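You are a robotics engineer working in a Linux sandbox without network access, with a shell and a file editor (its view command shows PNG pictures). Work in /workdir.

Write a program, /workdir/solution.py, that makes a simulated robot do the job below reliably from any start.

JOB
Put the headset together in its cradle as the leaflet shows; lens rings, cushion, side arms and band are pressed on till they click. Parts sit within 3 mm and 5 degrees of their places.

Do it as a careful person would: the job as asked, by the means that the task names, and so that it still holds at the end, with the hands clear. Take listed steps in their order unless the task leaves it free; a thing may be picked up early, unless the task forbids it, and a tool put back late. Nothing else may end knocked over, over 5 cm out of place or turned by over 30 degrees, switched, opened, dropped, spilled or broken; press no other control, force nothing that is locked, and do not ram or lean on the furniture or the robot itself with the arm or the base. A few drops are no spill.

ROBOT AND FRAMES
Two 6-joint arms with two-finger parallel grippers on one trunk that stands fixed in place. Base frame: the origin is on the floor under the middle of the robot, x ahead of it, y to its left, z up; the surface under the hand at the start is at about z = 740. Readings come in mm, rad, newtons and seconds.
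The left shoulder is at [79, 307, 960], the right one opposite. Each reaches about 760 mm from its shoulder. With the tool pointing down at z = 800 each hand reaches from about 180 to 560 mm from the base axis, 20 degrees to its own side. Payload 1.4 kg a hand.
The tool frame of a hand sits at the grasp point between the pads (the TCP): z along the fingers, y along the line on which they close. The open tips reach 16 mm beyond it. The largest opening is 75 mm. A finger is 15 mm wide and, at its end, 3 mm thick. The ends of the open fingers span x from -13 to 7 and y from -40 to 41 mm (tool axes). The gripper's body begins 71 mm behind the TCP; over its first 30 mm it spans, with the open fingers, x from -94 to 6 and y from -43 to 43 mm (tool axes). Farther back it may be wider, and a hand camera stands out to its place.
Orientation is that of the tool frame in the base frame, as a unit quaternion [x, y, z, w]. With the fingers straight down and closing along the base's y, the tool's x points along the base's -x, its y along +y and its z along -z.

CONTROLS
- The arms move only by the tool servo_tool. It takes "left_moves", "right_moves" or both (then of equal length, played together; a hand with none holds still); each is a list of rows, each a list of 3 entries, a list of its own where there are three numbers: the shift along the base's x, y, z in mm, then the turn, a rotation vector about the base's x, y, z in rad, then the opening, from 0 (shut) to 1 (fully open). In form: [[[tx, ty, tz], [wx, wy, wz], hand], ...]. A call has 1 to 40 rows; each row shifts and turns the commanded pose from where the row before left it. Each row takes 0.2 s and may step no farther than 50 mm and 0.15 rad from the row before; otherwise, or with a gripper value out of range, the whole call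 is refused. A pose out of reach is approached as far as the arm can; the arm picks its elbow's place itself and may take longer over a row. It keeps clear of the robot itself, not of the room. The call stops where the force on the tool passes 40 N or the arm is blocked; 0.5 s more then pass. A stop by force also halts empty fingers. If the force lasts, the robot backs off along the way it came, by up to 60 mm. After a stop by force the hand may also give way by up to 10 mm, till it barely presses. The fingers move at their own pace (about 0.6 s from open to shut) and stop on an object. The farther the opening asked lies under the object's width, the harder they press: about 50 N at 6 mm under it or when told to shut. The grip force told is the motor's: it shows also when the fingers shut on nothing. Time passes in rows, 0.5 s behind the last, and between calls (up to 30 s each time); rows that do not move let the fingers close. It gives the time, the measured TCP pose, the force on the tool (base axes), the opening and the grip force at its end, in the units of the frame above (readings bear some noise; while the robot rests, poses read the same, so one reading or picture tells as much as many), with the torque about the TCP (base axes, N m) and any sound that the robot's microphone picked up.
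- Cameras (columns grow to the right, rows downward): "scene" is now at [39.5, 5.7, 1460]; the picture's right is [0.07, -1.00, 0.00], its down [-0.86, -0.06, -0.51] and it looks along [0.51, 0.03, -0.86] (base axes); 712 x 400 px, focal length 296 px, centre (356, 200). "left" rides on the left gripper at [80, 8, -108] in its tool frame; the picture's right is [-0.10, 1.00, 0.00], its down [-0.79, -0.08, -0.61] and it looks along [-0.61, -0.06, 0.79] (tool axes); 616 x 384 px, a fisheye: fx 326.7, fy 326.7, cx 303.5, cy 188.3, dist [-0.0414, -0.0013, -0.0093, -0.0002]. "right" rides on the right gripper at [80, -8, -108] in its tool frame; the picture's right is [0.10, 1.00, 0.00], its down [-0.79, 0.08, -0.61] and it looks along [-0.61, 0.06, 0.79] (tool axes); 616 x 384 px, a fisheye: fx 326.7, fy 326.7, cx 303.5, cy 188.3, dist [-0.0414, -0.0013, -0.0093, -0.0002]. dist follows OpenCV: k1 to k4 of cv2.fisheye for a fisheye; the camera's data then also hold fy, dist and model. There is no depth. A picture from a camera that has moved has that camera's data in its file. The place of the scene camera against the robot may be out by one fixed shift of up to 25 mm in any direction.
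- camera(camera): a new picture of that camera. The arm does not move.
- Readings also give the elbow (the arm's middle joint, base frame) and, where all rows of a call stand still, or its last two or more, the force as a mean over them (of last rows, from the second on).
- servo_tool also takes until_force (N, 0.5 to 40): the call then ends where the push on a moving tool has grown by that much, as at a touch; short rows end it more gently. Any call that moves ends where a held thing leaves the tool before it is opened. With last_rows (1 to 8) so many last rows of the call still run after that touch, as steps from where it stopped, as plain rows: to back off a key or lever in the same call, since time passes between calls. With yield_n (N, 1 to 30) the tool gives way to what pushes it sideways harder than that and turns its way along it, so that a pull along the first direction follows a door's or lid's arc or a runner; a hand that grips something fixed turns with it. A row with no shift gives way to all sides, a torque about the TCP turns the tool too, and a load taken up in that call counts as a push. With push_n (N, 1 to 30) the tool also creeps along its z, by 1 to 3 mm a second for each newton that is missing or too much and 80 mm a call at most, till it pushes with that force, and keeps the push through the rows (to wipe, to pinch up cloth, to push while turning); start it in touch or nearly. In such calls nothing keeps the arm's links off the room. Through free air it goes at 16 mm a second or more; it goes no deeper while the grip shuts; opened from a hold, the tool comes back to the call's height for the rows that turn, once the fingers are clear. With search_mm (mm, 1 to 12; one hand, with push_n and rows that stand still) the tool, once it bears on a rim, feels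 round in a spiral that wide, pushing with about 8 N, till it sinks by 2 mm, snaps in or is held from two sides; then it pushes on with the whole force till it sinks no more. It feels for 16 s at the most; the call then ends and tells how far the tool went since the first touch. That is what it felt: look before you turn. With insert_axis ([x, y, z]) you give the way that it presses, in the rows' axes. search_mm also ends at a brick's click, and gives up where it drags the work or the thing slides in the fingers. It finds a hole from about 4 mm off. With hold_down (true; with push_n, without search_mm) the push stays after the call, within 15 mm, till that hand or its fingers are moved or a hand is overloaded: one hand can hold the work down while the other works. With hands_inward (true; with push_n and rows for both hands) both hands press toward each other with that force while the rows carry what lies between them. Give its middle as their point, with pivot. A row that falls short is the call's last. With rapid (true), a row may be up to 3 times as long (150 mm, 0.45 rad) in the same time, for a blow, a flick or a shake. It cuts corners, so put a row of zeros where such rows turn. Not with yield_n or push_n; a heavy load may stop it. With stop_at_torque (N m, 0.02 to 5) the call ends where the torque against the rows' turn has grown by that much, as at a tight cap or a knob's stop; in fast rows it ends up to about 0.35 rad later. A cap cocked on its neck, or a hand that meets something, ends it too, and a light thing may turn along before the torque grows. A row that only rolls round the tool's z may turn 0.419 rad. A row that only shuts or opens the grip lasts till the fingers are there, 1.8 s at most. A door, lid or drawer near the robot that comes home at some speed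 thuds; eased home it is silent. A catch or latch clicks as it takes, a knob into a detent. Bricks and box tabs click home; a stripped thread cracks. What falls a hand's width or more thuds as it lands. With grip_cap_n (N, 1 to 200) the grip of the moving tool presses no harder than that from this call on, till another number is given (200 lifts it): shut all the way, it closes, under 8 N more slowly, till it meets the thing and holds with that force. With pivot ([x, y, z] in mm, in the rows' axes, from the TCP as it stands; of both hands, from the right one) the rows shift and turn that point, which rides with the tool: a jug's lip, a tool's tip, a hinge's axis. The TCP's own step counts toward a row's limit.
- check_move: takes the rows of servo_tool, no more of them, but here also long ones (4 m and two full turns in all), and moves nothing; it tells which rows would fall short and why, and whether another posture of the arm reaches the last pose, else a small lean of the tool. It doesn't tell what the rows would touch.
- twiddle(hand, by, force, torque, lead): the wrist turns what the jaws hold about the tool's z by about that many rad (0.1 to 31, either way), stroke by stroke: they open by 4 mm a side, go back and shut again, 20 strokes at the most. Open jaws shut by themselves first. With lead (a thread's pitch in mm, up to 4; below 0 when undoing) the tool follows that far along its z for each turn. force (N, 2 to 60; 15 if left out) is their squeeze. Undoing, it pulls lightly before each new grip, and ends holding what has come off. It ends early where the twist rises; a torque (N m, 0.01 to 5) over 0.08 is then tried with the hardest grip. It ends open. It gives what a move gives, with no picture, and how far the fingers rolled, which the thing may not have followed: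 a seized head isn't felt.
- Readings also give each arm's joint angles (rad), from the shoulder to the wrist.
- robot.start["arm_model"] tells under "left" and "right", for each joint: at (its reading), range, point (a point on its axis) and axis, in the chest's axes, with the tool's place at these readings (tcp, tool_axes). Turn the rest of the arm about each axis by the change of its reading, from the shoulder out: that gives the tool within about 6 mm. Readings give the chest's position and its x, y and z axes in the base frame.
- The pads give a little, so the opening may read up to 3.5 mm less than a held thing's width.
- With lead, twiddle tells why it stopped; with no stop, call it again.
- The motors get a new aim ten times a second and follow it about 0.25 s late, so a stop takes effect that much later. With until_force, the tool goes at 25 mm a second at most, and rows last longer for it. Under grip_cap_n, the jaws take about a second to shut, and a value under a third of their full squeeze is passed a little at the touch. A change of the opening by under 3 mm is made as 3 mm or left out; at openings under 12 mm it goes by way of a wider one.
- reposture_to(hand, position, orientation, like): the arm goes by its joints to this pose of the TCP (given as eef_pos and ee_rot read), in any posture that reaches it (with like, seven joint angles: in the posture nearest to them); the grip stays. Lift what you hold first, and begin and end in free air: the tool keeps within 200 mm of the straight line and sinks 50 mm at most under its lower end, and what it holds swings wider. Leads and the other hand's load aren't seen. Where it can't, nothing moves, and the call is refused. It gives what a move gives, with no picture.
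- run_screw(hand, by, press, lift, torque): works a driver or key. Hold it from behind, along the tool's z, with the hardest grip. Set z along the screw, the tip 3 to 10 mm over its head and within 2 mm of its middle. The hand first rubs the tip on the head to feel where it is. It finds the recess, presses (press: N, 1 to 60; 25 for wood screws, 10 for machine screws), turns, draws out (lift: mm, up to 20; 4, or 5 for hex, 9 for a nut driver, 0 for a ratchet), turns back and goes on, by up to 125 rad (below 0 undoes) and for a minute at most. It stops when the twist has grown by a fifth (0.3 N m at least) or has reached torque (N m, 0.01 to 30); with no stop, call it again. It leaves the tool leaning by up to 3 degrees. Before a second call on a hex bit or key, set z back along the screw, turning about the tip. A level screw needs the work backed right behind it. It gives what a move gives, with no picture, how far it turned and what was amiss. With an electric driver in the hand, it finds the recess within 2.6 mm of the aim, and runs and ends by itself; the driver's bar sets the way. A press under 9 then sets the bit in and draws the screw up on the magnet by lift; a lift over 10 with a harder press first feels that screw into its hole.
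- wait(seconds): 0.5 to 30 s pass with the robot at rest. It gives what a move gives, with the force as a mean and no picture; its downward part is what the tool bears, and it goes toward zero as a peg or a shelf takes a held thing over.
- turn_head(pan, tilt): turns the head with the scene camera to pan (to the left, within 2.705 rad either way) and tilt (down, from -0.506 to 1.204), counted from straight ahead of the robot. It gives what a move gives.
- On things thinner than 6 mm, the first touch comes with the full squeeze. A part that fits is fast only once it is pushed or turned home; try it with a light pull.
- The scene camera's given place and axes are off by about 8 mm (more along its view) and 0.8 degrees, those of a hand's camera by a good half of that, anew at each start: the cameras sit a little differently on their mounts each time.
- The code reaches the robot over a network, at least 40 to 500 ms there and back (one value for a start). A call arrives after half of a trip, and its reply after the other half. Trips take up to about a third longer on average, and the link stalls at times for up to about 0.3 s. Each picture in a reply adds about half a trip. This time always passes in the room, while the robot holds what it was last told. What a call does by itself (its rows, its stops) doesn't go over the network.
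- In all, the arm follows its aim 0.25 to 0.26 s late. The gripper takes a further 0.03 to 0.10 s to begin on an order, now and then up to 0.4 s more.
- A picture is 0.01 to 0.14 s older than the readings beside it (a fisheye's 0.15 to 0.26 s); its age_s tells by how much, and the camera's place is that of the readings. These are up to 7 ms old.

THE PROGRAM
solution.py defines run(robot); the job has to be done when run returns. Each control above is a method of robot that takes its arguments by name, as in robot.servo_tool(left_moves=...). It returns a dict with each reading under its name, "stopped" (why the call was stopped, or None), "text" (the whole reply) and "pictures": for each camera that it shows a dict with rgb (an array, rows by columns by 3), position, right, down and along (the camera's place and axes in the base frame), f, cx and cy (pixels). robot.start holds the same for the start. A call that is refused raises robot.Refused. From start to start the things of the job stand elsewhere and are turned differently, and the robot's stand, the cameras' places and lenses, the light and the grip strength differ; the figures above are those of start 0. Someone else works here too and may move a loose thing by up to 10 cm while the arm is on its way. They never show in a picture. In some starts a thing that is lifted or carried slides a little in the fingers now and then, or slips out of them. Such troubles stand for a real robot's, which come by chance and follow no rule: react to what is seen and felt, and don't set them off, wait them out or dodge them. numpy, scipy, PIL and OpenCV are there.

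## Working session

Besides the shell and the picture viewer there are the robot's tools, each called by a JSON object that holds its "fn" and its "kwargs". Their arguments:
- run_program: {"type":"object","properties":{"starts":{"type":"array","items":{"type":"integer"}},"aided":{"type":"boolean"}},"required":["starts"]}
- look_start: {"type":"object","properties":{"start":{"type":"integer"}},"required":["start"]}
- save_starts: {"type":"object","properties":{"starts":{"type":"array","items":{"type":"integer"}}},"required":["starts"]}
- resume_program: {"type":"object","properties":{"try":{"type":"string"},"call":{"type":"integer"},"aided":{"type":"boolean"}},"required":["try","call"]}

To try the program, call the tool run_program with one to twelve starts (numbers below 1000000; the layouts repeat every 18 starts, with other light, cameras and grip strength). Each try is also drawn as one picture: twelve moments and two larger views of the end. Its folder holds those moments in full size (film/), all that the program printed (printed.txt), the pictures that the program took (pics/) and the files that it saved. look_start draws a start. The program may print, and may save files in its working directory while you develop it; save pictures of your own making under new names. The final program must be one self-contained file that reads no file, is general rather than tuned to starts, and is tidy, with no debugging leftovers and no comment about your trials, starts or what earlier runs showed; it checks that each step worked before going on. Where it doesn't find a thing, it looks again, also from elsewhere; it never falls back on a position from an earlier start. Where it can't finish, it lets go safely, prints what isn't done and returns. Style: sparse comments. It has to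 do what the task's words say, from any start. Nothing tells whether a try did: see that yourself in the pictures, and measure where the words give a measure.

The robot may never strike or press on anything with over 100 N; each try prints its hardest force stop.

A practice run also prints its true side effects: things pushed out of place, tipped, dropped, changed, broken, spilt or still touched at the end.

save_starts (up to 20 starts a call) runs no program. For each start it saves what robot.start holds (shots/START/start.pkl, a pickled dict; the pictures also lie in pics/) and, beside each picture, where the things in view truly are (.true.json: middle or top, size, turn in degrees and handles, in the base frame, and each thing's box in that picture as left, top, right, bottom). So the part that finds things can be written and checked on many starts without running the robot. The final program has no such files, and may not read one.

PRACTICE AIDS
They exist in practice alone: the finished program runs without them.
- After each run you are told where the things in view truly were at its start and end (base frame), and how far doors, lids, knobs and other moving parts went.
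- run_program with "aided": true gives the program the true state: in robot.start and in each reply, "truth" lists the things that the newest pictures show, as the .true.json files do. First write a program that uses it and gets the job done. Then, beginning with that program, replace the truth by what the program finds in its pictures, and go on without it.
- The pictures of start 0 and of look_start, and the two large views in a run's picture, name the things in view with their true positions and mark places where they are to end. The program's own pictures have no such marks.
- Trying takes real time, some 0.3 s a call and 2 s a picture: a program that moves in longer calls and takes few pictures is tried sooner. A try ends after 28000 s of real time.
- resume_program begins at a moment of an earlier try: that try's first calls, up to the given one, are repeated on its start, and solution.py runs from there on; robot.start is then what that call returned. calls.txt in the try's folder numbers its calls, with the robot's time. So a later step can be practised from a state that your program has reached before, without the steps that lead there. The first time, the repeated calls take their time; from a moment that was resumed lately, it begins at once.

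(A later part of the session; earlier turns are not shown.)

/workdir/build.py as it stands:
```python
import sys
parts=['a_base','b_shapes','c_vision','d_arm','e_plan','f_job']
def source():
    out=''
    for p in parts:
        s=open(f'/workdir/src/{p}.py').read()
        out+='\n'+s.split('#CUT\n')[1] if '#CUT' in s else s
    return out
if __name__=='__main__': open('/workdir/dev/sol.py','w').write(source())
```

```bash
cd /workdir && python3 build.py && python3 dev/mkfinal.py && wc -l dev/final.py && awk 'length>120' dev/final.py; python3 dev/unused.py; sed -n 1,370p dev/final.py
```

```text
2100 lines 0 long
2099 dev/final.py
global _
global _
"""Puts the headset together in its cradle: lens rings, spacer, cushion, side arms, band."""
import re
from collections import defaultdict, namedtuple
from itertools import chain, product

import cv2
import numpy as np
from scipy.linalg import block_diag
from scipy.spatial.transform import Rotation

TABLE = 740.0
UP = np.array([0, 0, 1.])
DEG = np.pi / 180
SCALE = np.repeat([1, 100], 3)


class Trouble(Exception):
    pass


# ---------------------------------------------------------------- poses

def unit(v):
    return v / np.maximum(np.linalg.norm(v, axis=-1, keepdims=True), 1e-12)


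def norm(v):
    return np.linalg.norm(v, axis=-1)


def shift(x, y=None, z=None):
    p = np.asarray(x, float) if y is None else np.stack(np.broadcast_arrays(x, y, z), -1)
    T = np.zeros(p.shape[:-1] + (4, 4)) + np.eye(4)
    T[..., :3, 3] = p
    return T


def turn(axis, angle):
    i, j = {'x': (1, 2), 'y': (2, 0), 'z': (0, 1)}[axis]
    T = np.zeros(np.shape(angle) + (4, 4)) + np.eye(4)
    T[..., i, i] = T[..., j, j] = np.cos(angle)
    T[..., j, i] = np.sin(angle)
    T[..., i, j] = -np.sin(angle)
    return T


def pose(position, rotation):
    T = shift(position)
    T[..., :3, :3] = rotation.as_matrix()
    return T


def inv(T):
    return np.linalg.inv(T)


def apply(T, points):
    return points @ np.swapaxes(T[..., :3, :3], -1, -2) + (T[:3, 3] if T.ndim == 2 else T[..., None, :3, 3])


def gap(A, B):
    """The shift and the turn, in base axes, that take pose A to pose B."""
    R = B[..., :3, :3] @ np.swapaxes(A[..., :3, :3], -1, -2)
    return np.concatenate([B[..., :3, 3] - A[..., :3, 3], Rotation.from_matrix(R).as_rotvec()], -1)


def nudge(T, e):
    out = shift(T[..., :3, 3] + e[..., :3])
    out[..., :3, :3] = Rotation.from_rotvec(e[..., 3:]).as_matrix() @ T[..., :3, :3]
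    return out


def turned(covariance, T):
    R = block_diag(T[:3, :3], T[:3, :3])
    return R @ covariance @ R.T


def spread(mm, degrees, T=np.eye(4)):
    """Covariance of a pose, from its deviations along and about the axes of T."""
    return turned(np.diag(np.r_[np.broadcast_to(mm, 3), np.broadcast_to(degrees, 3) * DEG] ** 2), T)


# ---------------------------------------------------------------- kinematics

UPPER, FORE, KINK, JUT, DROP = 264.0, 252.2, 0.2402, 20.0, 73.8
TOOL = turn('y', np.pi) @ shift(44.4, 0, 166.5)
LOW = np.array([-1.7, -1.536, KINK, -1.536, -1.536, -2.059])
HIGH = np.array([1.7, 2.059, 3.05, 1.536, 1.536, 2.059])


def links(q):
    """Frames of the six joints and the tool, from the shoulder; q is signed alike for both arms."""
    frames = [turn('z', q[..., 0])]
    for reach, axis, angle in [(shift(JUT, 0, 0), 'y', q[..., 1]), (shift(0, 0, UPPER), 'y', q[..., 2] - KINK),
                               (shift(0, 0, FORE), 'y', q[..., 3] + KINK - np.pi),
                               (shift(0, 0, -DROP), 'x', q[..., 4]), (np.eye(4), 'z', q[..., 5])]:
        frames.append(frames[-1] @ reach @ turn(axis, angle))
    return frames + [frames[-1] @ TOOL]


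def joints(T):
    """Inverse of links; out of reach, the elbow angle comes out under its limit."""
    W = T @ inv(TOOL)
    az = np.arctan2(W[..., 1, 3], W[..., 0, 3])
    W = turn('z', -az) @ W
    pitch = np.arctan2(W[..., 0, 2], W[..., 2, 2])
    x, z = W[..., 0, 3] + DROP * np.sin(pitch) - JUT, W[..., 2, 3] + DROP * np.cos(pitch)
    c = (x * x + z * z - UPPER ** 2 - FORE ** 2) / (2 * UPPER * FORE)
    bend = np.arccos(np.clip(c, -1, 1))
    lift = np.arctan2(x, z) - np.arctan2(FORE * np.sin(bend), UPPER + FORE * np.cos(bend))
    return np.stack([az, lift, bend + KINK - np.maximum(c - 1, 0), np.pi + pitch - lift - bend - KINK,
                     -np.arcsin(np.clip(W[..., 1, 2], -1, 1)), np.arctan2(W[..., 1, 0], W[..., 1, 1])], -1)


def jacobian(q):
    frames = links(q)
    columns = []
    for F, k in zip(frames, (2, 1, 1, 1, 0, 2)):
        axis = F[..., :3, k]
        columns.append(np.concatenate([np.cross(axis, frames[-1][..., :3, 3] - F[..., :3, 3]), axis], -1))
    return np.stack(columns, -1)


# ---------------------------------------------------------------- shapes

# Each paint: its typical colour and the broad tone it belongs to.
TONES = ['table', 'white', 'dark', 'wood', 'orange', 'blue', 'other']
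PAINTS = dict(table=((100, 160, 160), 'table'), white=((205, 208, 220), 'white'), face=((55, 55, 62), 'dark'),
              barrel=((80, 84, 98), 'dark'), lens=((35, 60, 105), 'other'), wood=((185, 155, 110), 'wood'),
              black=((28, 28, 33), 'dark'), orange=((205, 115, 45), 'orange'), blue=((30, 100, 175), 'blue'),
              foam=((85, 88, 100), 'dark'), grey=((110, 115, 125), 'other'), steel=((90, 95, 100), 'other'),
              paper=((210, 210, 212), 'white'))
PAINT_RGB = np.array([rgb for rgb, _ in PAINTS.values()], float)
PAINT_TONE = np.array([TONES.index(tone) for _, tone in PAINTS.values()])


def loft(loops, paint, tube=False):
    """A solid through counter-clockwise loops. Several paints go to the bands in turn, then to the two caps."""
    V = np.array(loops, float)
    m, n = V.shape[:2]
    V = V.reshape(-1, 3)
    bands = m if tube else m - 1
    paints = paint.split() if ' ' in paint else [paint] * (bands + 2)
    faces = []
    for i in range(bands):
        for j in range(n):
            a, b, c, d = i * n + j, i * n + (j + 1) % n, (i + 1) % m * n + (j + 1) % n, (i + 1) % m * n + j
            faces += [(a, b, c, paints[i]), (a, c, d, paints[i])]
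    if not tube:
        V = np.vstack([V, V[:n].mean(0), V[-n:].mean(0)])
        for j in range(n):
            faces += [(m * n, (j + 1) % n, j, paints[-2]),
                      (m * n + 1, (m - 1) * n + j, (m - 1) * n + (j + 1) % n, paints[-1])]
    return V, np.array([f[:3] for f in faces]), np.array([list(PAINTS).index(f[3]) for f in faces])


def level(loop, z, middle=(0, 0)):
    return np.c_[loop + middle, np.full(len(loop), z)]


def oblong(a, b, r=0., n=3):
    corners = np.array([(1, -1), (1, 1), (-1, 1), (-1, -1)])
    if not r:
        return corners * [a, b]
    t = (np.arange(-1, 3)[:, None] + np.linspace(0, 1, n)) * np.pi / 2
    return (corners[:, None] * [a - r, b - r] + r * np.stack([np.cos(t), np.sin(t)], -1)).reshape(-1, 2)


def grow(loop, d):
    e = unit(np.roll(loop, -1, 0) - loop)
    n = np.c_[e[:, 1], -e[:, 0]]
    m = np.roll(n, 1, 0)
    return loop + d * (n + m) / (1 + (n * m).sum(1))[:, None]


def brick(a, b, z0, z1, paint, middle=(0, 0)):
    return loft([level(oblong(a, b), z, middle) for z in (z0, z1)], paint)


def lathe(profile, paint, middle=(0, 0), tube=False, n=32):
    t = np.arange(n) * 2 * np.pi / n
    return loft([level(r * np.c_[np.cos(t), np.sin(t)], z, middle) for r, z in profile], paint, tube)


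def pillow(a, b, z0, z1, r, paint):
    t = np.radians([-90, -60, -30, 0, 0, 30, 60, 90])
    heights = np.repeat([z0 + r, z1 - r], 4) + r * np.sin(t)
    return loft([level(oblong(a - r + c, b - r + c, c + 0.01, 4), z) for c, z in zip(r * np.cos(t), heights)], paint)


def goggle(a, b, r, mouth, apex, depth):
    return np.vstack([oblong(a, b, r, 7), [(-mouth, -b), (-apex, -depth), (apex, -depth), (mouth, -b)]])


RIM = goggle(81, 45, 27.9, 23, 4.75, 22.1)
FACE, LENS, PIN, SOCKET, PLUG, TONGUE = 54.0, (32.0, 10.0), 66.0, 94.1, 24.6, 94.8


def rim(profile, paint):
    return loft([level(grow(RIM, d), z) for d, z in profile], paint, True)


def eyelets(h, paint):
    return [lathe([(8, 0), (8, h), (2.9, h), (2.9, 0)], f'{paint} {paint} black {paint}', (x, 0), True, 16)
            for x in (-PIN, PIN)]


def visor_solids():
    face = goggle(80, 43.9, 26.9, 23.5, 5.5, 20.9)
    solids = [loft([level(grow(face, 2.53), 16.5), level(grow(face, 2.53), FACE), level(face, FACE + 0.05)],
                   'white white white face')]
    for s in (-1, 1):
        outer, hole, at = oblong(8, 14.05), oblong(4, 10), (s * SOCKET, 0)
        solids += [lathe([(19.5, FACE), (19.5, 61.6), (17.9, 63.2), (16, 63.2)], 'face barrel barrel face lens',
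                         (s * LENS[0], LENS[1])),
                   lathe([(2.4, FACE), (2.4, 72), (1, 75)], 'steel', (s * PIN, 0), n=8),
                   loft([level(outer, 22.1, at), level(outer, 54.3, at), level(hole, 54.3, at), level(hole, 25, at)],
                        'white white steel white steel'),
                   brick(3, 11, 22.1, 51, 'white', (s * 84, 0))]
    return solids


def side_arm_solids():
    body, tongue = oblong(4.4, 12.07, 2.7), oblong(2.36, 7.07)
    end = grow(body, -1.2)
    return [brick(2.95, 8.9, 0, PLUG, 'black'),
            loft([level(end, PLUG), level(body, PLUG + 1.5), level(body, TONGUE - 1.5), level(end, TONGUE)], 'white'),
            loft([level(tongue, TONGUE), level(tongue, 121), level(grow(tongue, -0.7), 123)], 'grey')]


def band_solids():
    t = np.linspace(0, np.pi, 25)
    arch = np.c_[94.4 * np.sign(np.cos(t)) * np.abs(np.cos(t)) ** 1.036, 32.4 + 56.3 * np.abs(np.sin(t)) ** 1.036]
    arch = np.vstack([[94.4, 27], arch, [-94.4, 27]])
    along = unit(np.gradient(arch, axis=0))
    strap = [[(x + a * dz, b, z - a * dx) for a, b in oblong(2.1, 11.2)] for (x, z), (dx, dz) in zip(arch, along)]
    return [loft(strap, 'white'), pillow(36.3, 21.3, 82.65, 108.5, 7.1, 'white'),
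            pillow(39.6, 23.45, 69.3, 81.9, 4.35, 'foam')] + \
        [brick(6.6, 11.06, 0, 30, 'white', (x, 0)) for x in (-94.4, 94.4)]


def moved(solid, T):
    V, F, paints = solid
    return apply(T, V), F if np.linalg.det(T) > 0 else F[:, ::-1], paints


# Sections of a finger: z, back edge, inner face, outer face.
FINGER = np.array([(-62.5, -87, 14.4, 24.1), (-49.2, -64.6, 3.8, 23.5),
                   (-11.3, -27.8, 0.65, 7.6), (15.3, -5.6, 0, 2.8)])
MIRROR = np.diag([1., -1, 1, 1])


def hand_solids(width, sign):
    finger = loft([[(6.6, inner, z), (6.6, outer, z), (back, inner + 2.5, z), (back, inner, z)]
                   for z, back, inner, outer in FINGER], 'face')
    finger = moved(finger, shift(0, width / 2, 0))
    return [finger, moved(finger, MIRROR), brick(9, 30, -72, -63, 'face', (-1.4, sign * (width / 2 - 5))),
            brick(45, 45, -150, -66, 'face', (-48, 0))]


class Mesh:
    """Triangles, with points spaced along all edges that can show in a picture."""

    def __init__(self, solids, step=2.5):
        offsets = np.cumsum([0] + [len(V) for V, _, _ in solids])
        self.V = np.vstack([V for V, _, _ in solids])
        self.F = np.vstack([F + k for (_, F, _), k in zip(solids, offsets)])
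        self.paint = np.concatenate([paints for _, _, paints in solids])
        self.first = np.cumsum([0] + [len(F) for _, F, _ in solids])
        corners = self.V[self.F]
        self.N = unit(np.cross(corners[:, 1] - corners[:, 0], corners[:, 2] - corners[:, 0]))
        side = {(a, b): i for i, f in enumerate(self.F.tolist()) for a, b in zip(f, f[1:] + f[:1])}
        a, b, i, j = np.array([(a, b, i, side[b, a]) for (a, b), i in side.items() if a < b]).T
        bend, seam = (self.N[i] * self.N[j]).sum(1), self.paint[i] != self.paint[j]
        count = np.maximum(1, np.rint(norm(self.V[a] - self.V[b]) / step)).astype(int) * ((bend < 0.9995) | seam)
        t = np.concatenate([(np.arange(n) + 0.5) / n for n in count if n])[:, None]
        a, b, self.left, self.right, self.sharp = (np.repeat(x, count) for x in (a, b, i, j, (bend < 0.5) | seam))
        self.P, self.D = self.V[a] * (1 - t) + self.V[b] * t, unit(self.V[b] - self.V[a])
        self.middle = (self.V.min(0) + self.V.max(0)) / 2


def box(a, b, z0, z1, r=0., middle=(0, 0), T=np.eye(4)):
    return T @ shift(*middle, (z0 + z1) / 2), (a, b, (z1 - z0) / 2, r)


class Kind:
    """A sort of thing: its look, the boxes that hold it, its chief tone and in how many turns it looks the same."""

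    def __init__(self, name, solids, boxes, tone, turns, step=2.5):
        self.name, self.solids, self.boxes, self.tone, self.turns = name, solids, boxes, tone, turns
        self.mesh = Mesh(solids, step)
        self.alike = turn('z', np.arange(turns) * 2 * np.pi / turns)
        self.flip = shift(0, 0, 2 * self.mesh.middle[2]) @ turn('y', np.pi)
        self.lies = [np.eye(4)]


LEAN = shift(0, -96.5, 0) @ turn('x', -0.49)
VISOR = Kind('visor', visor_solids(),
             [box(83, 47, 0, FACE, 29), box(102, 14, 0, FACE)] +
             [box(3, 3, FACE, 75.5, 3, (x, 0)) for x in (-PIN, PIN)] +
             [box(19, 19, FACE, 63, 19, (x, LENS[1])) for x in (-LENS[0], LENS[0])],
             'white', 1)
CRADLE = Kind('cradle', [brick(114.9, 69.8, 0.3, 11.7, 'wood')] +
              [brick(10.4, 5.7, 11.7, 31, 'face', (x, y)) for x in (-40, 40) for y in (-53.7, 53.7)],
              [box(115, 70, 0, 12), box(51, 60, 0, 31)], 'wood', 1)
FULL_CRADLE = Kind('cradle', CRADLE.solids + VISOR.solids, [], 'wood', 1)
RING = Kind('lens ring',
            [lathe([(23.4, 0), (23.4, 14.2), (20, 14.2), (20, 0)], 'blue blue lens blue', tube=True, n=40)],
            [box(23.5, 23.5, 0, 15, 23.5)], 'blue', 24)
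SPACER = Kind('spacer', [rim([(0, 0), (0, 11.8), (-7.1, 11.8), (-7.1, 0)], 'orange')] + eyelets(11.2, 'orange'),
              [box(81, 45, 0, 12, 28)], 'orange', 1)
CUSHION = Kind('cushion', [rim([(0.1, 0), (0.1, 7.7), (-7.3, 7.7), (-7.3, 0)], 'black'),
                           rim([(0.1, 7.7), (0.6, 10), (0.6, 23.7), (-3.95, 27.8), (-4.15, 27.8), (-8.7, 23.7),
                                (-8.7, 10), (-7.3, 7.7)], 'foam')] + eyelets(7.3, 'black'),
               [box(82, 46, 0, 28, 28)], 'dark', 1)
SIDE_ARM = Kind('side arm', side_arm_solids(), [box(4.5, 12, 0, 123)], 'white', 2)
BAND = Kind('band', band_solids(),
            [box(40, 24, 69, 109), box(68, 11, 68, 88)] + [box(17, 11, 0, 73, 0, (x, 0)) for x in (-84, 84)],
            'white', 2)
BLOCK = Kind('slotted block', [brick(45, 30, 0, 24, 'wood')], [box(45, 30, 0, 24)], 'wood', 2)
SLOTS = [shift(x, 0, 6) for x in (-22.5, 22.5)]
FULL_BLOCK = Kind('slotted block', BLOCK.solids + [moved(s, T) for T in SLOTS for s in SIDE_ARM.solids], [], 'wood', 2)
REST = Kind('band rest', [brick(108, 30, 0, 8, 'wood')],
            [box(108, 30, 0, 8)] + [box(5, 9, 8, 24, 0, (x, 0)) for x in (-94.4, 94.4)], 'wood', 2, 5)
LEAFLET = Kind('leaflet', [moved(brick(210, 1, 0, 300, 'paper'), LEAN)],
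               [box(215, 20, -10, 305, 0, (0, 15), LEAN), box(215, 80, 0, 20, 0, (0, 15))], 'white', 1, 8)

# Other poses in which a part comes to rest on the table.
RING.lies += [shift(0, 0, 23.4) @ turn('x', np.pi / 2) @ shift(0, 0, -7.1), RING.flip]
SIDE_ARM.lies = [shift(0, 0, 4.4) @ turn('y', np.pi / 2) @ shift(0, 0, -60)]
BAND.lies += [shift(0, 0, z) @ turn('x', a * DEG) @ shift(0, 0, -54) for z, a in ((19.5, 80.5), (23.5, 90))]


class Body:
    """Something with a pose, which may ride on another body."""

    def __init__(self, kind, local, parent=None):
        self.kind, self.mesh, self.local, self.parent = kind, kind and kind.mesh, local, parent

    @property
    def pose(self):
        return self.local if self.parent is None else self.parent.pose @ self.local

    @pose.setter
    def pose(self, T):
        self.local = T if self.parent is None else inv(self.parent.pose) @ T

    @property
    def middle(self):
        return apply(self.pose, self.mesh.middle)

    def ride(self, parent):
        T = self.pose
        self.parent = parent
        self.pose = T

    def chain(self):
        return [self] + (self.parent.chain() if self.parent else [])


# ---------------------------------------------------------------- vision

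# Mean and deviation of each tone in log red/green, log blue/green and log brightness against the table.
TONE_MEAN = np.array([(-0.44, 0, -0.1), (-0.06, -0.01, 0.15), (-0.09, 0.06, -0.95), (0.11, -0.29, -0.05),
                      (0.42, -0.58, -0.05), (-0.72, 0.37, -0.15)], np.float32)
TONE_SD = np.array([(0.08, 0.04, 0.25), (0.06, 0.04, 0.22), (0.06, 0.045, 0.4), (0.055, 0.05, 0.3),
                    (0.13, 0.17, 0.35), (0.2, 0.1, 0.35)], np.float32)


class Picture:
```

```bash
cd /workdir && sed -n 370,790p dev/final.py
```

```text
class Picture:
    def __init__(self, data, eye):
        self.eye, self.f, self.k = eye, data['f'], data.get('dist')
        self.c = np.array([data['cx'], data['cy']])
        self.size = np.array(data['rgb'].shape[1::-1])
        self.image = cv2.GaussianBlur(data['rgb'].astype(np.float32), (0, 0), 0.7)
        self.tone_maps, self.hand = None, []

    def keep(self):
        """Fixes the camera, and the hand that it rides on, where they now are."""
        hand = Body(None, self.eye.parent.pose)
        hand.mesh = self.eye.parent.mesh
        self.eye, self.hand = Body(None, self.eye.local, hand), [hand] if hand.mesh else []
        return self

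    def radius(self, t):
        k, s = self.k, t * t
        return t * (1 + s * (k[0] + s * (k[1] + s * (k[2] + s * k[3]))))

    def project(self, points):
        P = apply(inv(self.eye.pose), points)
        if self.k is None:
            return self.c + self.f * P[..., :2] / np.maximum(P[..., 2:], 1e-3)
        r = np.maximum(norm(P[..., :2]), 1e-9)[..., None]
        return self.c + self.f * self.radius(np.minimum(np.arctan2(r, P[..., 2:]), 1.35)) * P[..., :2] / r

    def slopes(self, points):
        """Where points show, and how that changes as they move along x, y and z."""
        uv = self.project(points)
        return uv, np.stack([self.project(points + 0.1 * e) - uv for e in np.eye(3)], -1) * 10

    def rays(self, uv):
        m = (uv - self.c) / self.f
        r = np.maximum(norm(m), 1e-9)[..., None]
        angles = np.linspace(0, 1.35, 400)
        t = np.arctan(r) if self.k is None else np.interp(r, self.radius(angles), angles)
        return np.concatenate([np.sin(t) * m / r, np.cos(t)], -1) @ self.eye.pose[:3, :3].T

    def inside(self, uv, border=4):
        return (uv > border).all(-1) & (uv < self.size - 1 - border).all(-1)

    def pixel(self, uv):
        uv = np.clip(np.rint(uv).astype(int), 0, self.size - 1)
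        return uv[..., 1], uv[..., 0]

    def features(self):
        log = np.log(self.image + 12)
        x = np.stack([log[..., 0] - log[..., 1], log[..., 2] - log[..., 1], log.max(-1)], -1)
        teal = (x[..., 0] < -0.2) & (np.abs(x[..., 1]) < 0.15)
        x[..., 1:] -= np.median(x[teal], 0)[1:] if teal.mean() > 0.03 else (0, 5.1)
        return x

    def tones(self):
        """For each tone, how well each pixel agrees with it; nil at the picture's border."""
        if self.tone_maps is None:
            z = (self.features()[None] - TONE_MEAN[:, None, None]) / TONE_SD[:, None, None]
            self.tone_maps = 1 / (1 + ((z * z).sum(-1) / 8) ** 3)
            self.tone_maps[:, [0, -1]] = self.tone_maps[:, :, [0, -1]] = 0
        return self.tone_maps


def cast(origin, rays, bodies):
    """For each ray: the distance to the first body that it meets, that body's index, and the face."""
    depth, owner, face = np.full(len(rays), np.inf), np.full(len(rays), -1), np.zeros(len(rays), int)
    rays = rays.astype(np.float32)
    for k, body in enumerate(bodies):
        mesh = body.mesh
        corners = (apply(body.pose, mesh.V) - origin)[mesh.F]
        planes = np.cross(np.roll(corners, -1, 1), np.roll(corners, -2, 1))
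        det = (corners[:, 0] * planes[:, 0]).sum(1)
        planes, towards = planes.astype(np.float32), unit(corners)
        for a, b in zip(mesh.first, mesh.first[1:]):
            axis = unit(towards[a:b].sum((0, 1)))
            cone = (towards[a:b] @ axis).min()
            near = np.flatnonzero(rays @ axis >= (cone - 1e-5 if cone > 0 else -1))
            if len(near):
                front = a + np.flatnonzero(det[a:b] < 0)
                u, v, w = (rays[near] @ planes[front, i].T for i in range(3))
                r, c = np.nonzero((u <= 0) & (v <= 0) & (w <= 0))
                d = det[front[c]] / np.minimum(u[r, c] + v[r, c] + w[r, c], -1e-9)
                order = np.argsort(-d)
                order = order[d[order] < depth[near[r[order]]]]
                hit = near[r[order]]
                depth[hit], owner[hit], face[hit] = d[order], k, front[c[order]]
    return depth, owner, face


class Outline:
    """Points on the edges of a body that a picture should show, each with the change of colour across it."""

    def __init__(self, picture, body, scene):
        self.picture, self.body, scene = picture, body, scene + picture.hand
        mesh, T, origin = body.mesh, body.pose, picture.eye.pose[:3, 3]
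        sight = apply(inv(T), origin) - mesh.P
        left, right = ((mesh.N[side] * sight).sum(1) > 0 for side in (mesh.left, mesh.right))
        index = np.flatnonzero((left != right) | (left & mesh.sharp))
        P = apply(T, mesh.P[index])
        uv = picture.project(P)
        along, distance = picture.project(P + mesh.D[index] @ T[:3, :3].T) - uv, norm(P - origin)
        keep = picture.inside(uv) & (norm(along) * distance > 0.3 * picture.f)
        keep &= (P - origin) @ picture.eye.pose[:3, 2] > np.maximum(20, 0.6 * distance * (picture.k is not None))
        index, uv, distance, along = index[keep], uv[keep], distance[keep], unit(along[keep])
        across = np.c_[-along[:, 1], along[:, 0]]
        rays = picture.rays(uv + np.array([-0.3, 0.3, -1.6, 1.6])[:, None, None] * across)
        depth, owner, face = (x.reshape(4, -1) for x in cast(origin, rays.reshape(-1, 3), scene))
        paint, light = np.zeros(depth.shape, int), np.ones(depth.shape)
        for k in np.unique(owner[owner >= 0]):
            other, faces = scene[k], face[owner == k]
            paint[owner == k] = other.mesh.paint[faces]
            light[owner == k] = 0.75 + 0.25 * other.mesh.N[faces] @ other.pose[2, :3]
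        colour = PAINT_RGB[paint] * light[..., None]
        step = colour[1] - colour[0]
        seen = (depth[:2].max(0) > distance - 0.6) & (depth[:2].min(0) > distance * (1 - 4 / picture.f) - 1.5)
        own = owner[:2] == scene.index(body)
        seen &= own.any(0) & (norm(step) > 14)
        seen &= norm(colour[3] - colour[2] - step) < 0.5 * norm(step)
        self.points, self.across, self.step = mesh.P[index[seen]], across[seen], step[seen]
        self.open = (owner[:2] < 0).any(0)[seen]
        self.outward = (own[0] * 1. - own[1])[seen]
        self.density = np.minimum(1, picture.f / distance[seen])
        self.colour = np.where(own[0, :, None], colour[0], colour[1])[seen]
        unshaded = norm(PAINT_RGB[paint[1]] - PAINT_RGB[paint[0]])[seen]
        self.contrast = np.minimum(1, np.minimum(norm(self.step), unshaded + 20) / 70)

    def only(self, keep):
        for name in ('points', 'across', 'step', 'open', 'outward', 'density', 'colour', 'contrast'):
            setattr(self, name, getattr(self, name)[keep])
        return self

    def measure(self, uv, reach):
        """How far across each point the picture's edge lies, and how clear it is."""
        t = np.arange(-reach - 1, reach + 1.01, 0.5)
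        along = np.c_[self.across[:, 1], -self.across[:, 0]]
        lines = [(uv[:, None] + t[:, None] * self.across[:, None] + k * along[:, None]).astype(np.float32)
                 for k in (-1, 0, 1)]
        profile = sum(cv2.remap(self.picture.image, line, None, cv2.INTER_CUBIC, borderMode=cv2.BORDER_REPLICATE)
                      for line in lines) / 3
        change, t = profile[:, 2:] - profile[:, :-2], t[1:-1]
        g = np.einsum('ntc,nc->nt', change, unit(self.step))
        g = np.where(self.open[:, None], np.maximum(g, 0.5 * norm(change)), g)
        peak = (g[:, 1:-1] >= g[:, :-2]) & (g[:, 1:-1] > g[:, 2:])
        merit = peak * np.minimum(g[:, 1:-1], 0.3 * norm(self.step)[:, None]) * np.exp(-(t[1:-1] / reach) ** 2)
        j = merit.argmax(1) + 1
        a, b, c = (g[np.arange(len(j)), j + k] for k in (-1, 0, 1))
        offset = t[j] + 0.25 * (a - c) / np.minimum(a - 2 * b + c, -1e-6)
        return np.clip(offset, -reach, reach), np.clip((b - 2) / 10, 0, 1) * (merit.max(1) > 0)

    def tally(self):
        if not len(self.points):
            return 0, 0
        uv = self.picture.project(apply(self.body.pose, self.points))
        offset, weight = self.measure(uv, 2)
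        behind = self.picture.image[self.picture.pixel(uv + 3 * self.outward[:, None] * self.across)]
        contrast = np.minimum(self.contrast, np.where(self.open, np.maximum(norm(behind - self.colour) / 70, 0.25), 1))
        return contrast @ ((np.abs(offset) < 1) * np.minimum(1, 2 * weight)), contrast.sum()

    def levers(self, bodies):
        """Where the points show, and how they move across their edges with the pose of each of these bodies."""
        P = apply(self.body.pose, self.points)
        uv, slopes = self.picture.slopes(P)
        a = np.einsum('ni,nij->nj', self.across, slopes)
        seen, seeing = self.body.chain(), self.picture.eye.chain()
        return uv, np.hstack([((b in seen) - (b in seeing)) * np.c_[a, np.cross(P - b.pose[:3, 3], a)] for b in bodies])


def support(outlines):
    """The share of the edge points that the pictures bear out, and their number; faint edges count less."""
    found, count = np.sum([(0, 0)] + [o.tally() for o in outlines], 0)
    return found / max(count, 1), count


def jiggle(outlines, body, covariance, start):
    """Tries poses of one body all over its range of doubt, and keeps the one whose edges match best."""
    outlines = [o for o in outlines if len(o.points)]
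    rng, root, best = np.random.default_rng(0), np.linalg.cholesky(covariance), np.zeros(6)
    for blur, scale in ((4, 1.3), (2.5, 0.5), (1.5, 0.2)):
        tries = np.vstack([best, best + scale * rng.normal(size=(900, 6))])
        body.pose = start
        moves = nudge(start, tries @ root.T) @ inv(start)
        merit = -0.002 * (tries ** 2).sum(1)
        for o in outlines:
            k = slice(None, None, len(o.points) // 150 + 1)
            P = apply(o.body.pose, o.points[k])
            pixel = o.picture.pixel(o.picture.project(apply(moves if body in o.body.chain() else inv(moves), P)))
            image = cv2.GaussianBlur(o.picture.image, (0, 0), blur)
            change = sum(np.gradient(image, axis=1 - i)[pixel] * o.across[k, i, None] for i in (0, 1))
            match = (change * o.step[k]).sum(-1) / norm(o.step[k]) ** 2 * 2.5 * blur
            merit += np.clip(match, -0.5, 0.7).mean(1) * len(o.points) / sum(len(x.points) for x in outlines)
        best = tries[merit.argmax()]
    body.pose = nudge(start, root @ best)


class Fit:
    """Moves the bodies in doubt (body: covariance) till the outlines lie on the edges in the pictures."""

    def __init__(self, doubt, start=None):
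        self.bodies = sorted(doubt, key=lambda b: len(b.chain()))
        self.prior = [Body(None, start[b] if start else b.local, b.parent) for b in self.bodies]
        self.belief = block_diag(*[inv(doubt[b]) for b in self.bodies])
        self.evidence, self.outlines = 0 * self.belief, []

    def refine(self, outlines, reaches):
        for reach in reaches:
            self.evidence, pull = 0 * self.belief, np.zeros(len(self.belief))
            for o in outlines:
                if len(o.points):
                    uv, J = o.levers(self.bodies)
                    offset, weight = o.measure(uv, reach)
                    weight = weight * o.density / (1 + (offset / (0.3 * reach)) ** 2) / (0.4 * reach) ** 2
                    # Blur and shade may swell or shrink a whole outline, which says nothing about its pose.
                    swell = weight * o.outward
                    weighted = J.T * weight - np.outer(J.T @ swell, swell) / (swell @ o.outward + 8)
                    self.evidence += weighted @ J
                    pull += weighted @ offset
            off = np.concatenate([gap(p.pose, b.pose) for p, b in zip(self.prior, self.bodies)])
            step = np.linalg.solve(self.evidence + self.belief, pull - self.belief @ off)
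            for b, e in zip(self.bodies, step.reshape(-1, 6)):
                b.pose = nudge(b.pose, e)

    def foresee(self, outlines):
        """The evidence that these outlines would give."""
        levers = [o.levers(self.bodies)[1] * (o.contrast * o.density ** 0.5)[:, None]
                  for o in outlines if len(o.points)]
        return sum((J.T @ J / (1 + len(J) / 100) for J in levers), 0 * self.belief)

    def support(self, bodies, pictures=None):
        return support([o for o in self.outlines if o.body in bodies and (pictures is None or o.picture in pictures)])

    def block(self, matrix, body):
        i = 6 * self.bodies.index(body)
        return matrix[i:i + 6, i:i + 6]

    def doubt(self, body):
        return self.block(inv(self.evidence / 4 + self.belief), body)

    def blur(self, body, points, against):
        """How far (mm) these points of a body may be from where they seem, measured from another body."""
        worst, covariance = 0, inv(self.evidence / 4 + self.belief)
        for P in apply(body.pose, points):
            J = np.hstack([((b in body.chain()) - (b in against.chain())) *
                           np.c_[np.eye(3), np.cross(P - b.pose[:3, 3], np.eye(3))] for b in self.bodies])
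            worst = max(worst, np.trace(J @ covariance @ J.T))
        return np.sqrt(worst)

    def lesson(self, body):
        """What the pictures alone say about one body: their weight, and their pull away from its present pose."""
        belief = self.block(self.belief, body)
        weight = inv(self.block(inv(self.evidence + self.belief), body)) - belief
        return weight, belief @ gap(self.prior[self.bodies.index(body)].pose, body.pose)


def align(pictures, targets, scene, doubt, hunts=()):
    """Fits the targets' outlines. Each hunt seeks a body more widely if its things fit its pictures badly."""
    start = {b: b.local for b in doubt}

    def attempt(doubt):
        fit = Fit(doubt, start)
        fit.refine([Outline(p, b, scene) for p in pictures for b in targets], (7, 5, 4))
        fit.outlines = [Outline(p, b, scene) for p in pictures for b in targets]
        for least, reach in ((0.3, 3), (0.5, 2)):
            fit.refine([o for o in fit.outlines if len(o.points) > 9 and support([o])[0] > least], (reach, 2))
        merit = sum((share - 0.4) * np.sqrt(count) for share, count in (support([o]) for o in fit.outlines))
        return merit, fit, doubt, {b: b.local for b in doubt}

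    best = attempt(doubt)
    for body, wide, views, things in hunts:
        shares = [best[1].support(things, [p]) for p in views]
        if any(share < 0.72 and count > 9 for share, count in shares):
            body.local = start[body]
            jiggle([Outline(p, b, scene) for p in views for b in things], body, wide, body.pose)
            other = attempt({**best[2], body: wide})
            best = other if other[0] > best[0] + 0.3 else best
            for b, T in best[3].items():
                b.local = T
    return best[1]


def pattern(body, origin, number):
    """Points on a body and round it, as seen from a place, with their tones and weights."""
    ahead = unit(body.middle - origin)
    side = unit(np.cross(ahead, [1, 0.1, 0]))
    axes = np.array([side, np.cross(ahead, side), ahead])
    V = (apply(body.pose, body.mesh.V) - origin) @ axes.T
    flat = V[:, :2] / V[:, 2:]
    pitch = np.sqrt(np.ptp(flat, axis=0).prod() / number)
    grid = np.meshgrid(*[np.arange(x.min() - 1.5 * pitch, x.max() + 2 * pitch, pitch) for x in flat.T], [1.])
    rays = unit(np.stack(grid, -1).reshape(-1, 3) @ axes)
    depth, owner, face = cast(origin, rays, [body])
    hit = owner == 0
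    total, count = (cv2.blur(np.where(hit, x, 0.).reshape(grid[0].shape), (3, 3)).ravel() for x in (depth, 1))
    tone = np.where(hit, PAINT_TONE[body.mesh.paint[face]], 0)
    use = (count > 0.01) & (tone != TONES.index('other'))
    tone = tone[use]
    weight = (tone > 0) / np.sqrt(np.bincount(tone)[tone])
    weight = 0.65 * weight / weight.sum() + 0.35 * (tone == 0) / (tone == 0).sum()
    return origin + rays[use] * np.where(hit[use], depth[use], total[use] / count[use])[:, None], tone, weight


def scan(picture, kind, lie, spots):
    """Matches the tones of a thing lying near any of these spots on the table; gives (merit, pose), best first."""
    maps = picture.tones().copy()
    own = TONES.index(kind.tone)
    maps[0] = (1 + maps[0] - maps[own]) / 2

    def match(P, tone, weight, shifts):
        uv, slopes = picture.slopes(P)
        v, u = picture.pixel(uv[..., None, :] + shifts @ np.swapaxes(slopes, -1, -2))
        return weight @ maps[tone[:, None], v, u]

    def square(half, step):
        return np.stack(np.meshgrid(*[np.arange(-half, half + 1, step)] * 2, [0.]), -1).reshape(-1, 3)

    period = 360 / kind.turns if abs(lie[2, 2]) > 0.9 else 360
    turns = turn('z', DEG * (np.arange(-135, -44, 10) if kind is LEAFLET else np.arange(0, period, 15)))
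    P, tone, weight = pattern(Body(kind, lie), 3000 * UP, 100)
    rough, wide, near = [], square(28, 8), square(10, 2.5)
    for spot in spots:
        place = shift(*spot, TABLE)
        points, chief = apply(place @ turns, P), tone == own
        if match(points[::3, chief], tone[chief], np.ones(chief.sum()) / chief.sum(), wide[::3]).max() > 0.2:
            merit = match(points, tone, weight, wide)
            rough += [(m.max(), shift(wide[m.argmax()]) @ place @ T @ lie) for m, T in zip(merit, turns)]
    fine = []
    for _, T in distinct(rough, 20, 0.4)[:12]:
        for a in (-7, 0, 7) if len(turns) > 1 else (0,):
            body = Body(kind, nudge(T, np.r_[0, 0, 0, 0, 0, a * DEG]))
            merit = match(*pattern(body, picture.eye.pose[:3, 3], 500), near)
            fine.append((merit.max(), shift(near[merit.argmax()]) @ body.pose))
    return distinct(fine, 20, 0.4)


def distinct(found, mm, angle):
    kept = []
    for merit, T in sorted(found, key=lambda x: -x[0])[:200]:
        if all(norm(T[:3, 3] - K[:3, 3]) > mm or norm(gap(T, K)[3:]) > angle for _, K in kept):
            kept.append((merit, T))
    return kept


class Residue:
    """What a picture shows besides the known things: how much better each tone fits each pixel than they do."""

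    def __init__(self, picture, known):
        self.picture, self.origin, scene = picture, picture.eye.pose[:3, 3], known + picture.hand
        rays = picture.rays(np.stack(np.meshgrid(*[np.arange(0, n, 2) for n in picture.size]), -1))
        self.depth, owner, face = (x.reshape(rays.shape[:2]) for x in cast(self.origin, rays.reshape(-1, 3), scene))
        maps = picture.tones()[:, ::2, ::2]
        ground = rays[..., :2] * (TABLE - self.origin[2]) / np.minimum(rays[..., 2:], -0.2)
        table = ground[cv2.erode(maps[0], np.ones((5, 5))) > 0.5]
        low, high = np.percentile(table, (0.2, 99.8), axis=0) if len(table) else (0, 0)
        expected = np.where(((ground > low) & (ground < high)).all(-1), 0, len(maps))
        for k, body in enumerate(scene):
            expected[owner == k] = len(maps) if body.kind is LEAFLET else PAINT_TONE[body.mesh.paint[face[owner == k]]]
        near = [cv2.dilate(np.float32(expected == t), np.ones((3, 3))) for t in range(len(maps) + 1)]
        self.gains = self.sharp = maps - (maps * np.maximum(near[:-1], near[-1])).max(0)

    def soften(self, mm, distance):
        sigma, gains = mm * self.picture.f / distance / 2, np.maximum(self.sharp, self.sharp * min(1, 3 / mm) ** 2)
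        self.gains = np.array([cv2.GaussianBlur(gain, (0, 0), sigma) for gain in gains])
        self.gains[:, [0, -1]] = self.gains[:, :, [0, -1]] = 0

    def gain(self, points, tones, slack):
        v, u = (x // 2 for x in self.picture.pixel(self.picture.project(points)))
        return self.gains[tones, v, u] * (norm(points - self.origin) < self.depth[v, u] + slack)


def seek(views, kind, middle, reach):
    """The likeliest poses, at any tilt, of a thing that shows in these residues within some reach of a place."""
    rng, mesh = np.random.default_rng(0), kind.mesh
    corners, tones = mesh.V[mesh.F] - mesh.middle, PAINT_TONE[mesh.paint]
    area = norm(np.cross(corners[:, 1] - corners[:, 0], corners[:, 2] - corners[:, 0]))
    area[tones == TONES.index('other')] = 0
    faces = np.searchsorted(np.cumsum(area), (np.arange(150) + 0.5) / 150 * area.sum())
    points = np.einsum('ni,nij->nj', rng.dirichlet([1, 1, 1], len(faces)), corners[faces])
    size = norm(points).mean()

    def soften(mm):
        for view in views:
            view.soften(mm, norm(np.r_[middle, TABLE] - view.origin))

    def merit(T, mm):
        P, N = apply(T, points), mesh.N[faces] @ np.swapaxes(T[:, :3, :3], 1, 2)
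        gains = [v.gain(P, tones[faces], 3 + mm) * np.maximum((unit(v.origin - P) * N).sum(-1), 0) for v in views]
        return 4 * np.mean(gains, (0, 2)) - (np.maximum(TABLE - P[..., 2].min(1), 0) / (10 + 5 * mm)) ** 2

    soften(0.6 * size)
    spots = rng.uniform(np.r_[np.maximum(middle - reach, (250, -700)), TABLE + 5],
                        np.r_[np.minimum(middle + reach, (850, 750)), TABLE + 110], (40000, 3))
    spots = spots[np.argsort(-sum(view.gain(spots, TONES.index(kind.tone), size) for view in views))[:1500]]
    T = pose(np.tile(spots, (4, 1)), Rotation.random(6000, random_state=0))
    lying = turn('z', rng.uniform(0, 7, 3000)) @ rng.choice(kind.lies, 3000) @ shift(mesh.middle)
    lying[:, :3, 3] = np.c_[np.tile(spots[:, :2], (2, 1)), TABLE + lying[:, 2, 3]]
    T = np.vstack([T, lying])
    for mm, keep, tries in ((12, 500, 8), (7, 200, 12), (4, 80, 30), (2, 40, 40), (1, 30, 40)):
        soften(mm)
        T = T[np.argsort(-merit(T, mm))[:keep]]
        for scale in (1, 0.8, 0.6, 0.4):
            steps = rng.normal(size=(tries, keep, 6)) * scale * mm * np.repeat([1, 1.3 / size], 3)
            steps[0] = 0
            T = nudge(np.tile(T, (tries, 1, 1)), steps.reshape(-1, 6)).reshape(tries, keep, 4, 4)
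            T = T[np.array([merit(row, mm) for row in T]).argmax(0), np.arange(keep)]
    found = distinct(zip(merit(T, 1), T), 10, 0.3 if kind.turns < 3 else np.inf)
    return [(merit, T @ shift(-mesh.middle)) for merit, T in found[:4]]


# ---------------------------------------------------------------- arms

OPEN = 75.0
PARK = np.array([1.3, -0.2, 1.75, 1.45, 0, 0])
MOUNT = {'left': pose([80, 7.9, -107.6], Rotation.from_rotvec([-0.496, -0.548, 1.603])),
         'right': pose([80, -7.9, -107.6], Rotation.from_rotvec([-0.534, -0.485, 1.417]))}

# The true tool is off its reading by joint offsets and a shift, by a part that varies with posture, and by play.
OFFSET_DOUBT = np.diag(np.r_[np.array([2.5, 1, 1.2, 2, 2.2, 2]) * DEG, 15, 15, 3] ** 2)
BEND_DOUBT, PLAY_DOUBT = spread(2.5, 0.5), spread(0.9, 0.2)

# The joints' stiffness (N mm per rad), and how far friction leaves them behind their command (rad).
STIFFNESS = np.array([80, 80, 80, 10, 10, 10]) * 1e3
DRAG = np.array([3, 11, 8, 7, 6, 6]) / 1e3
```

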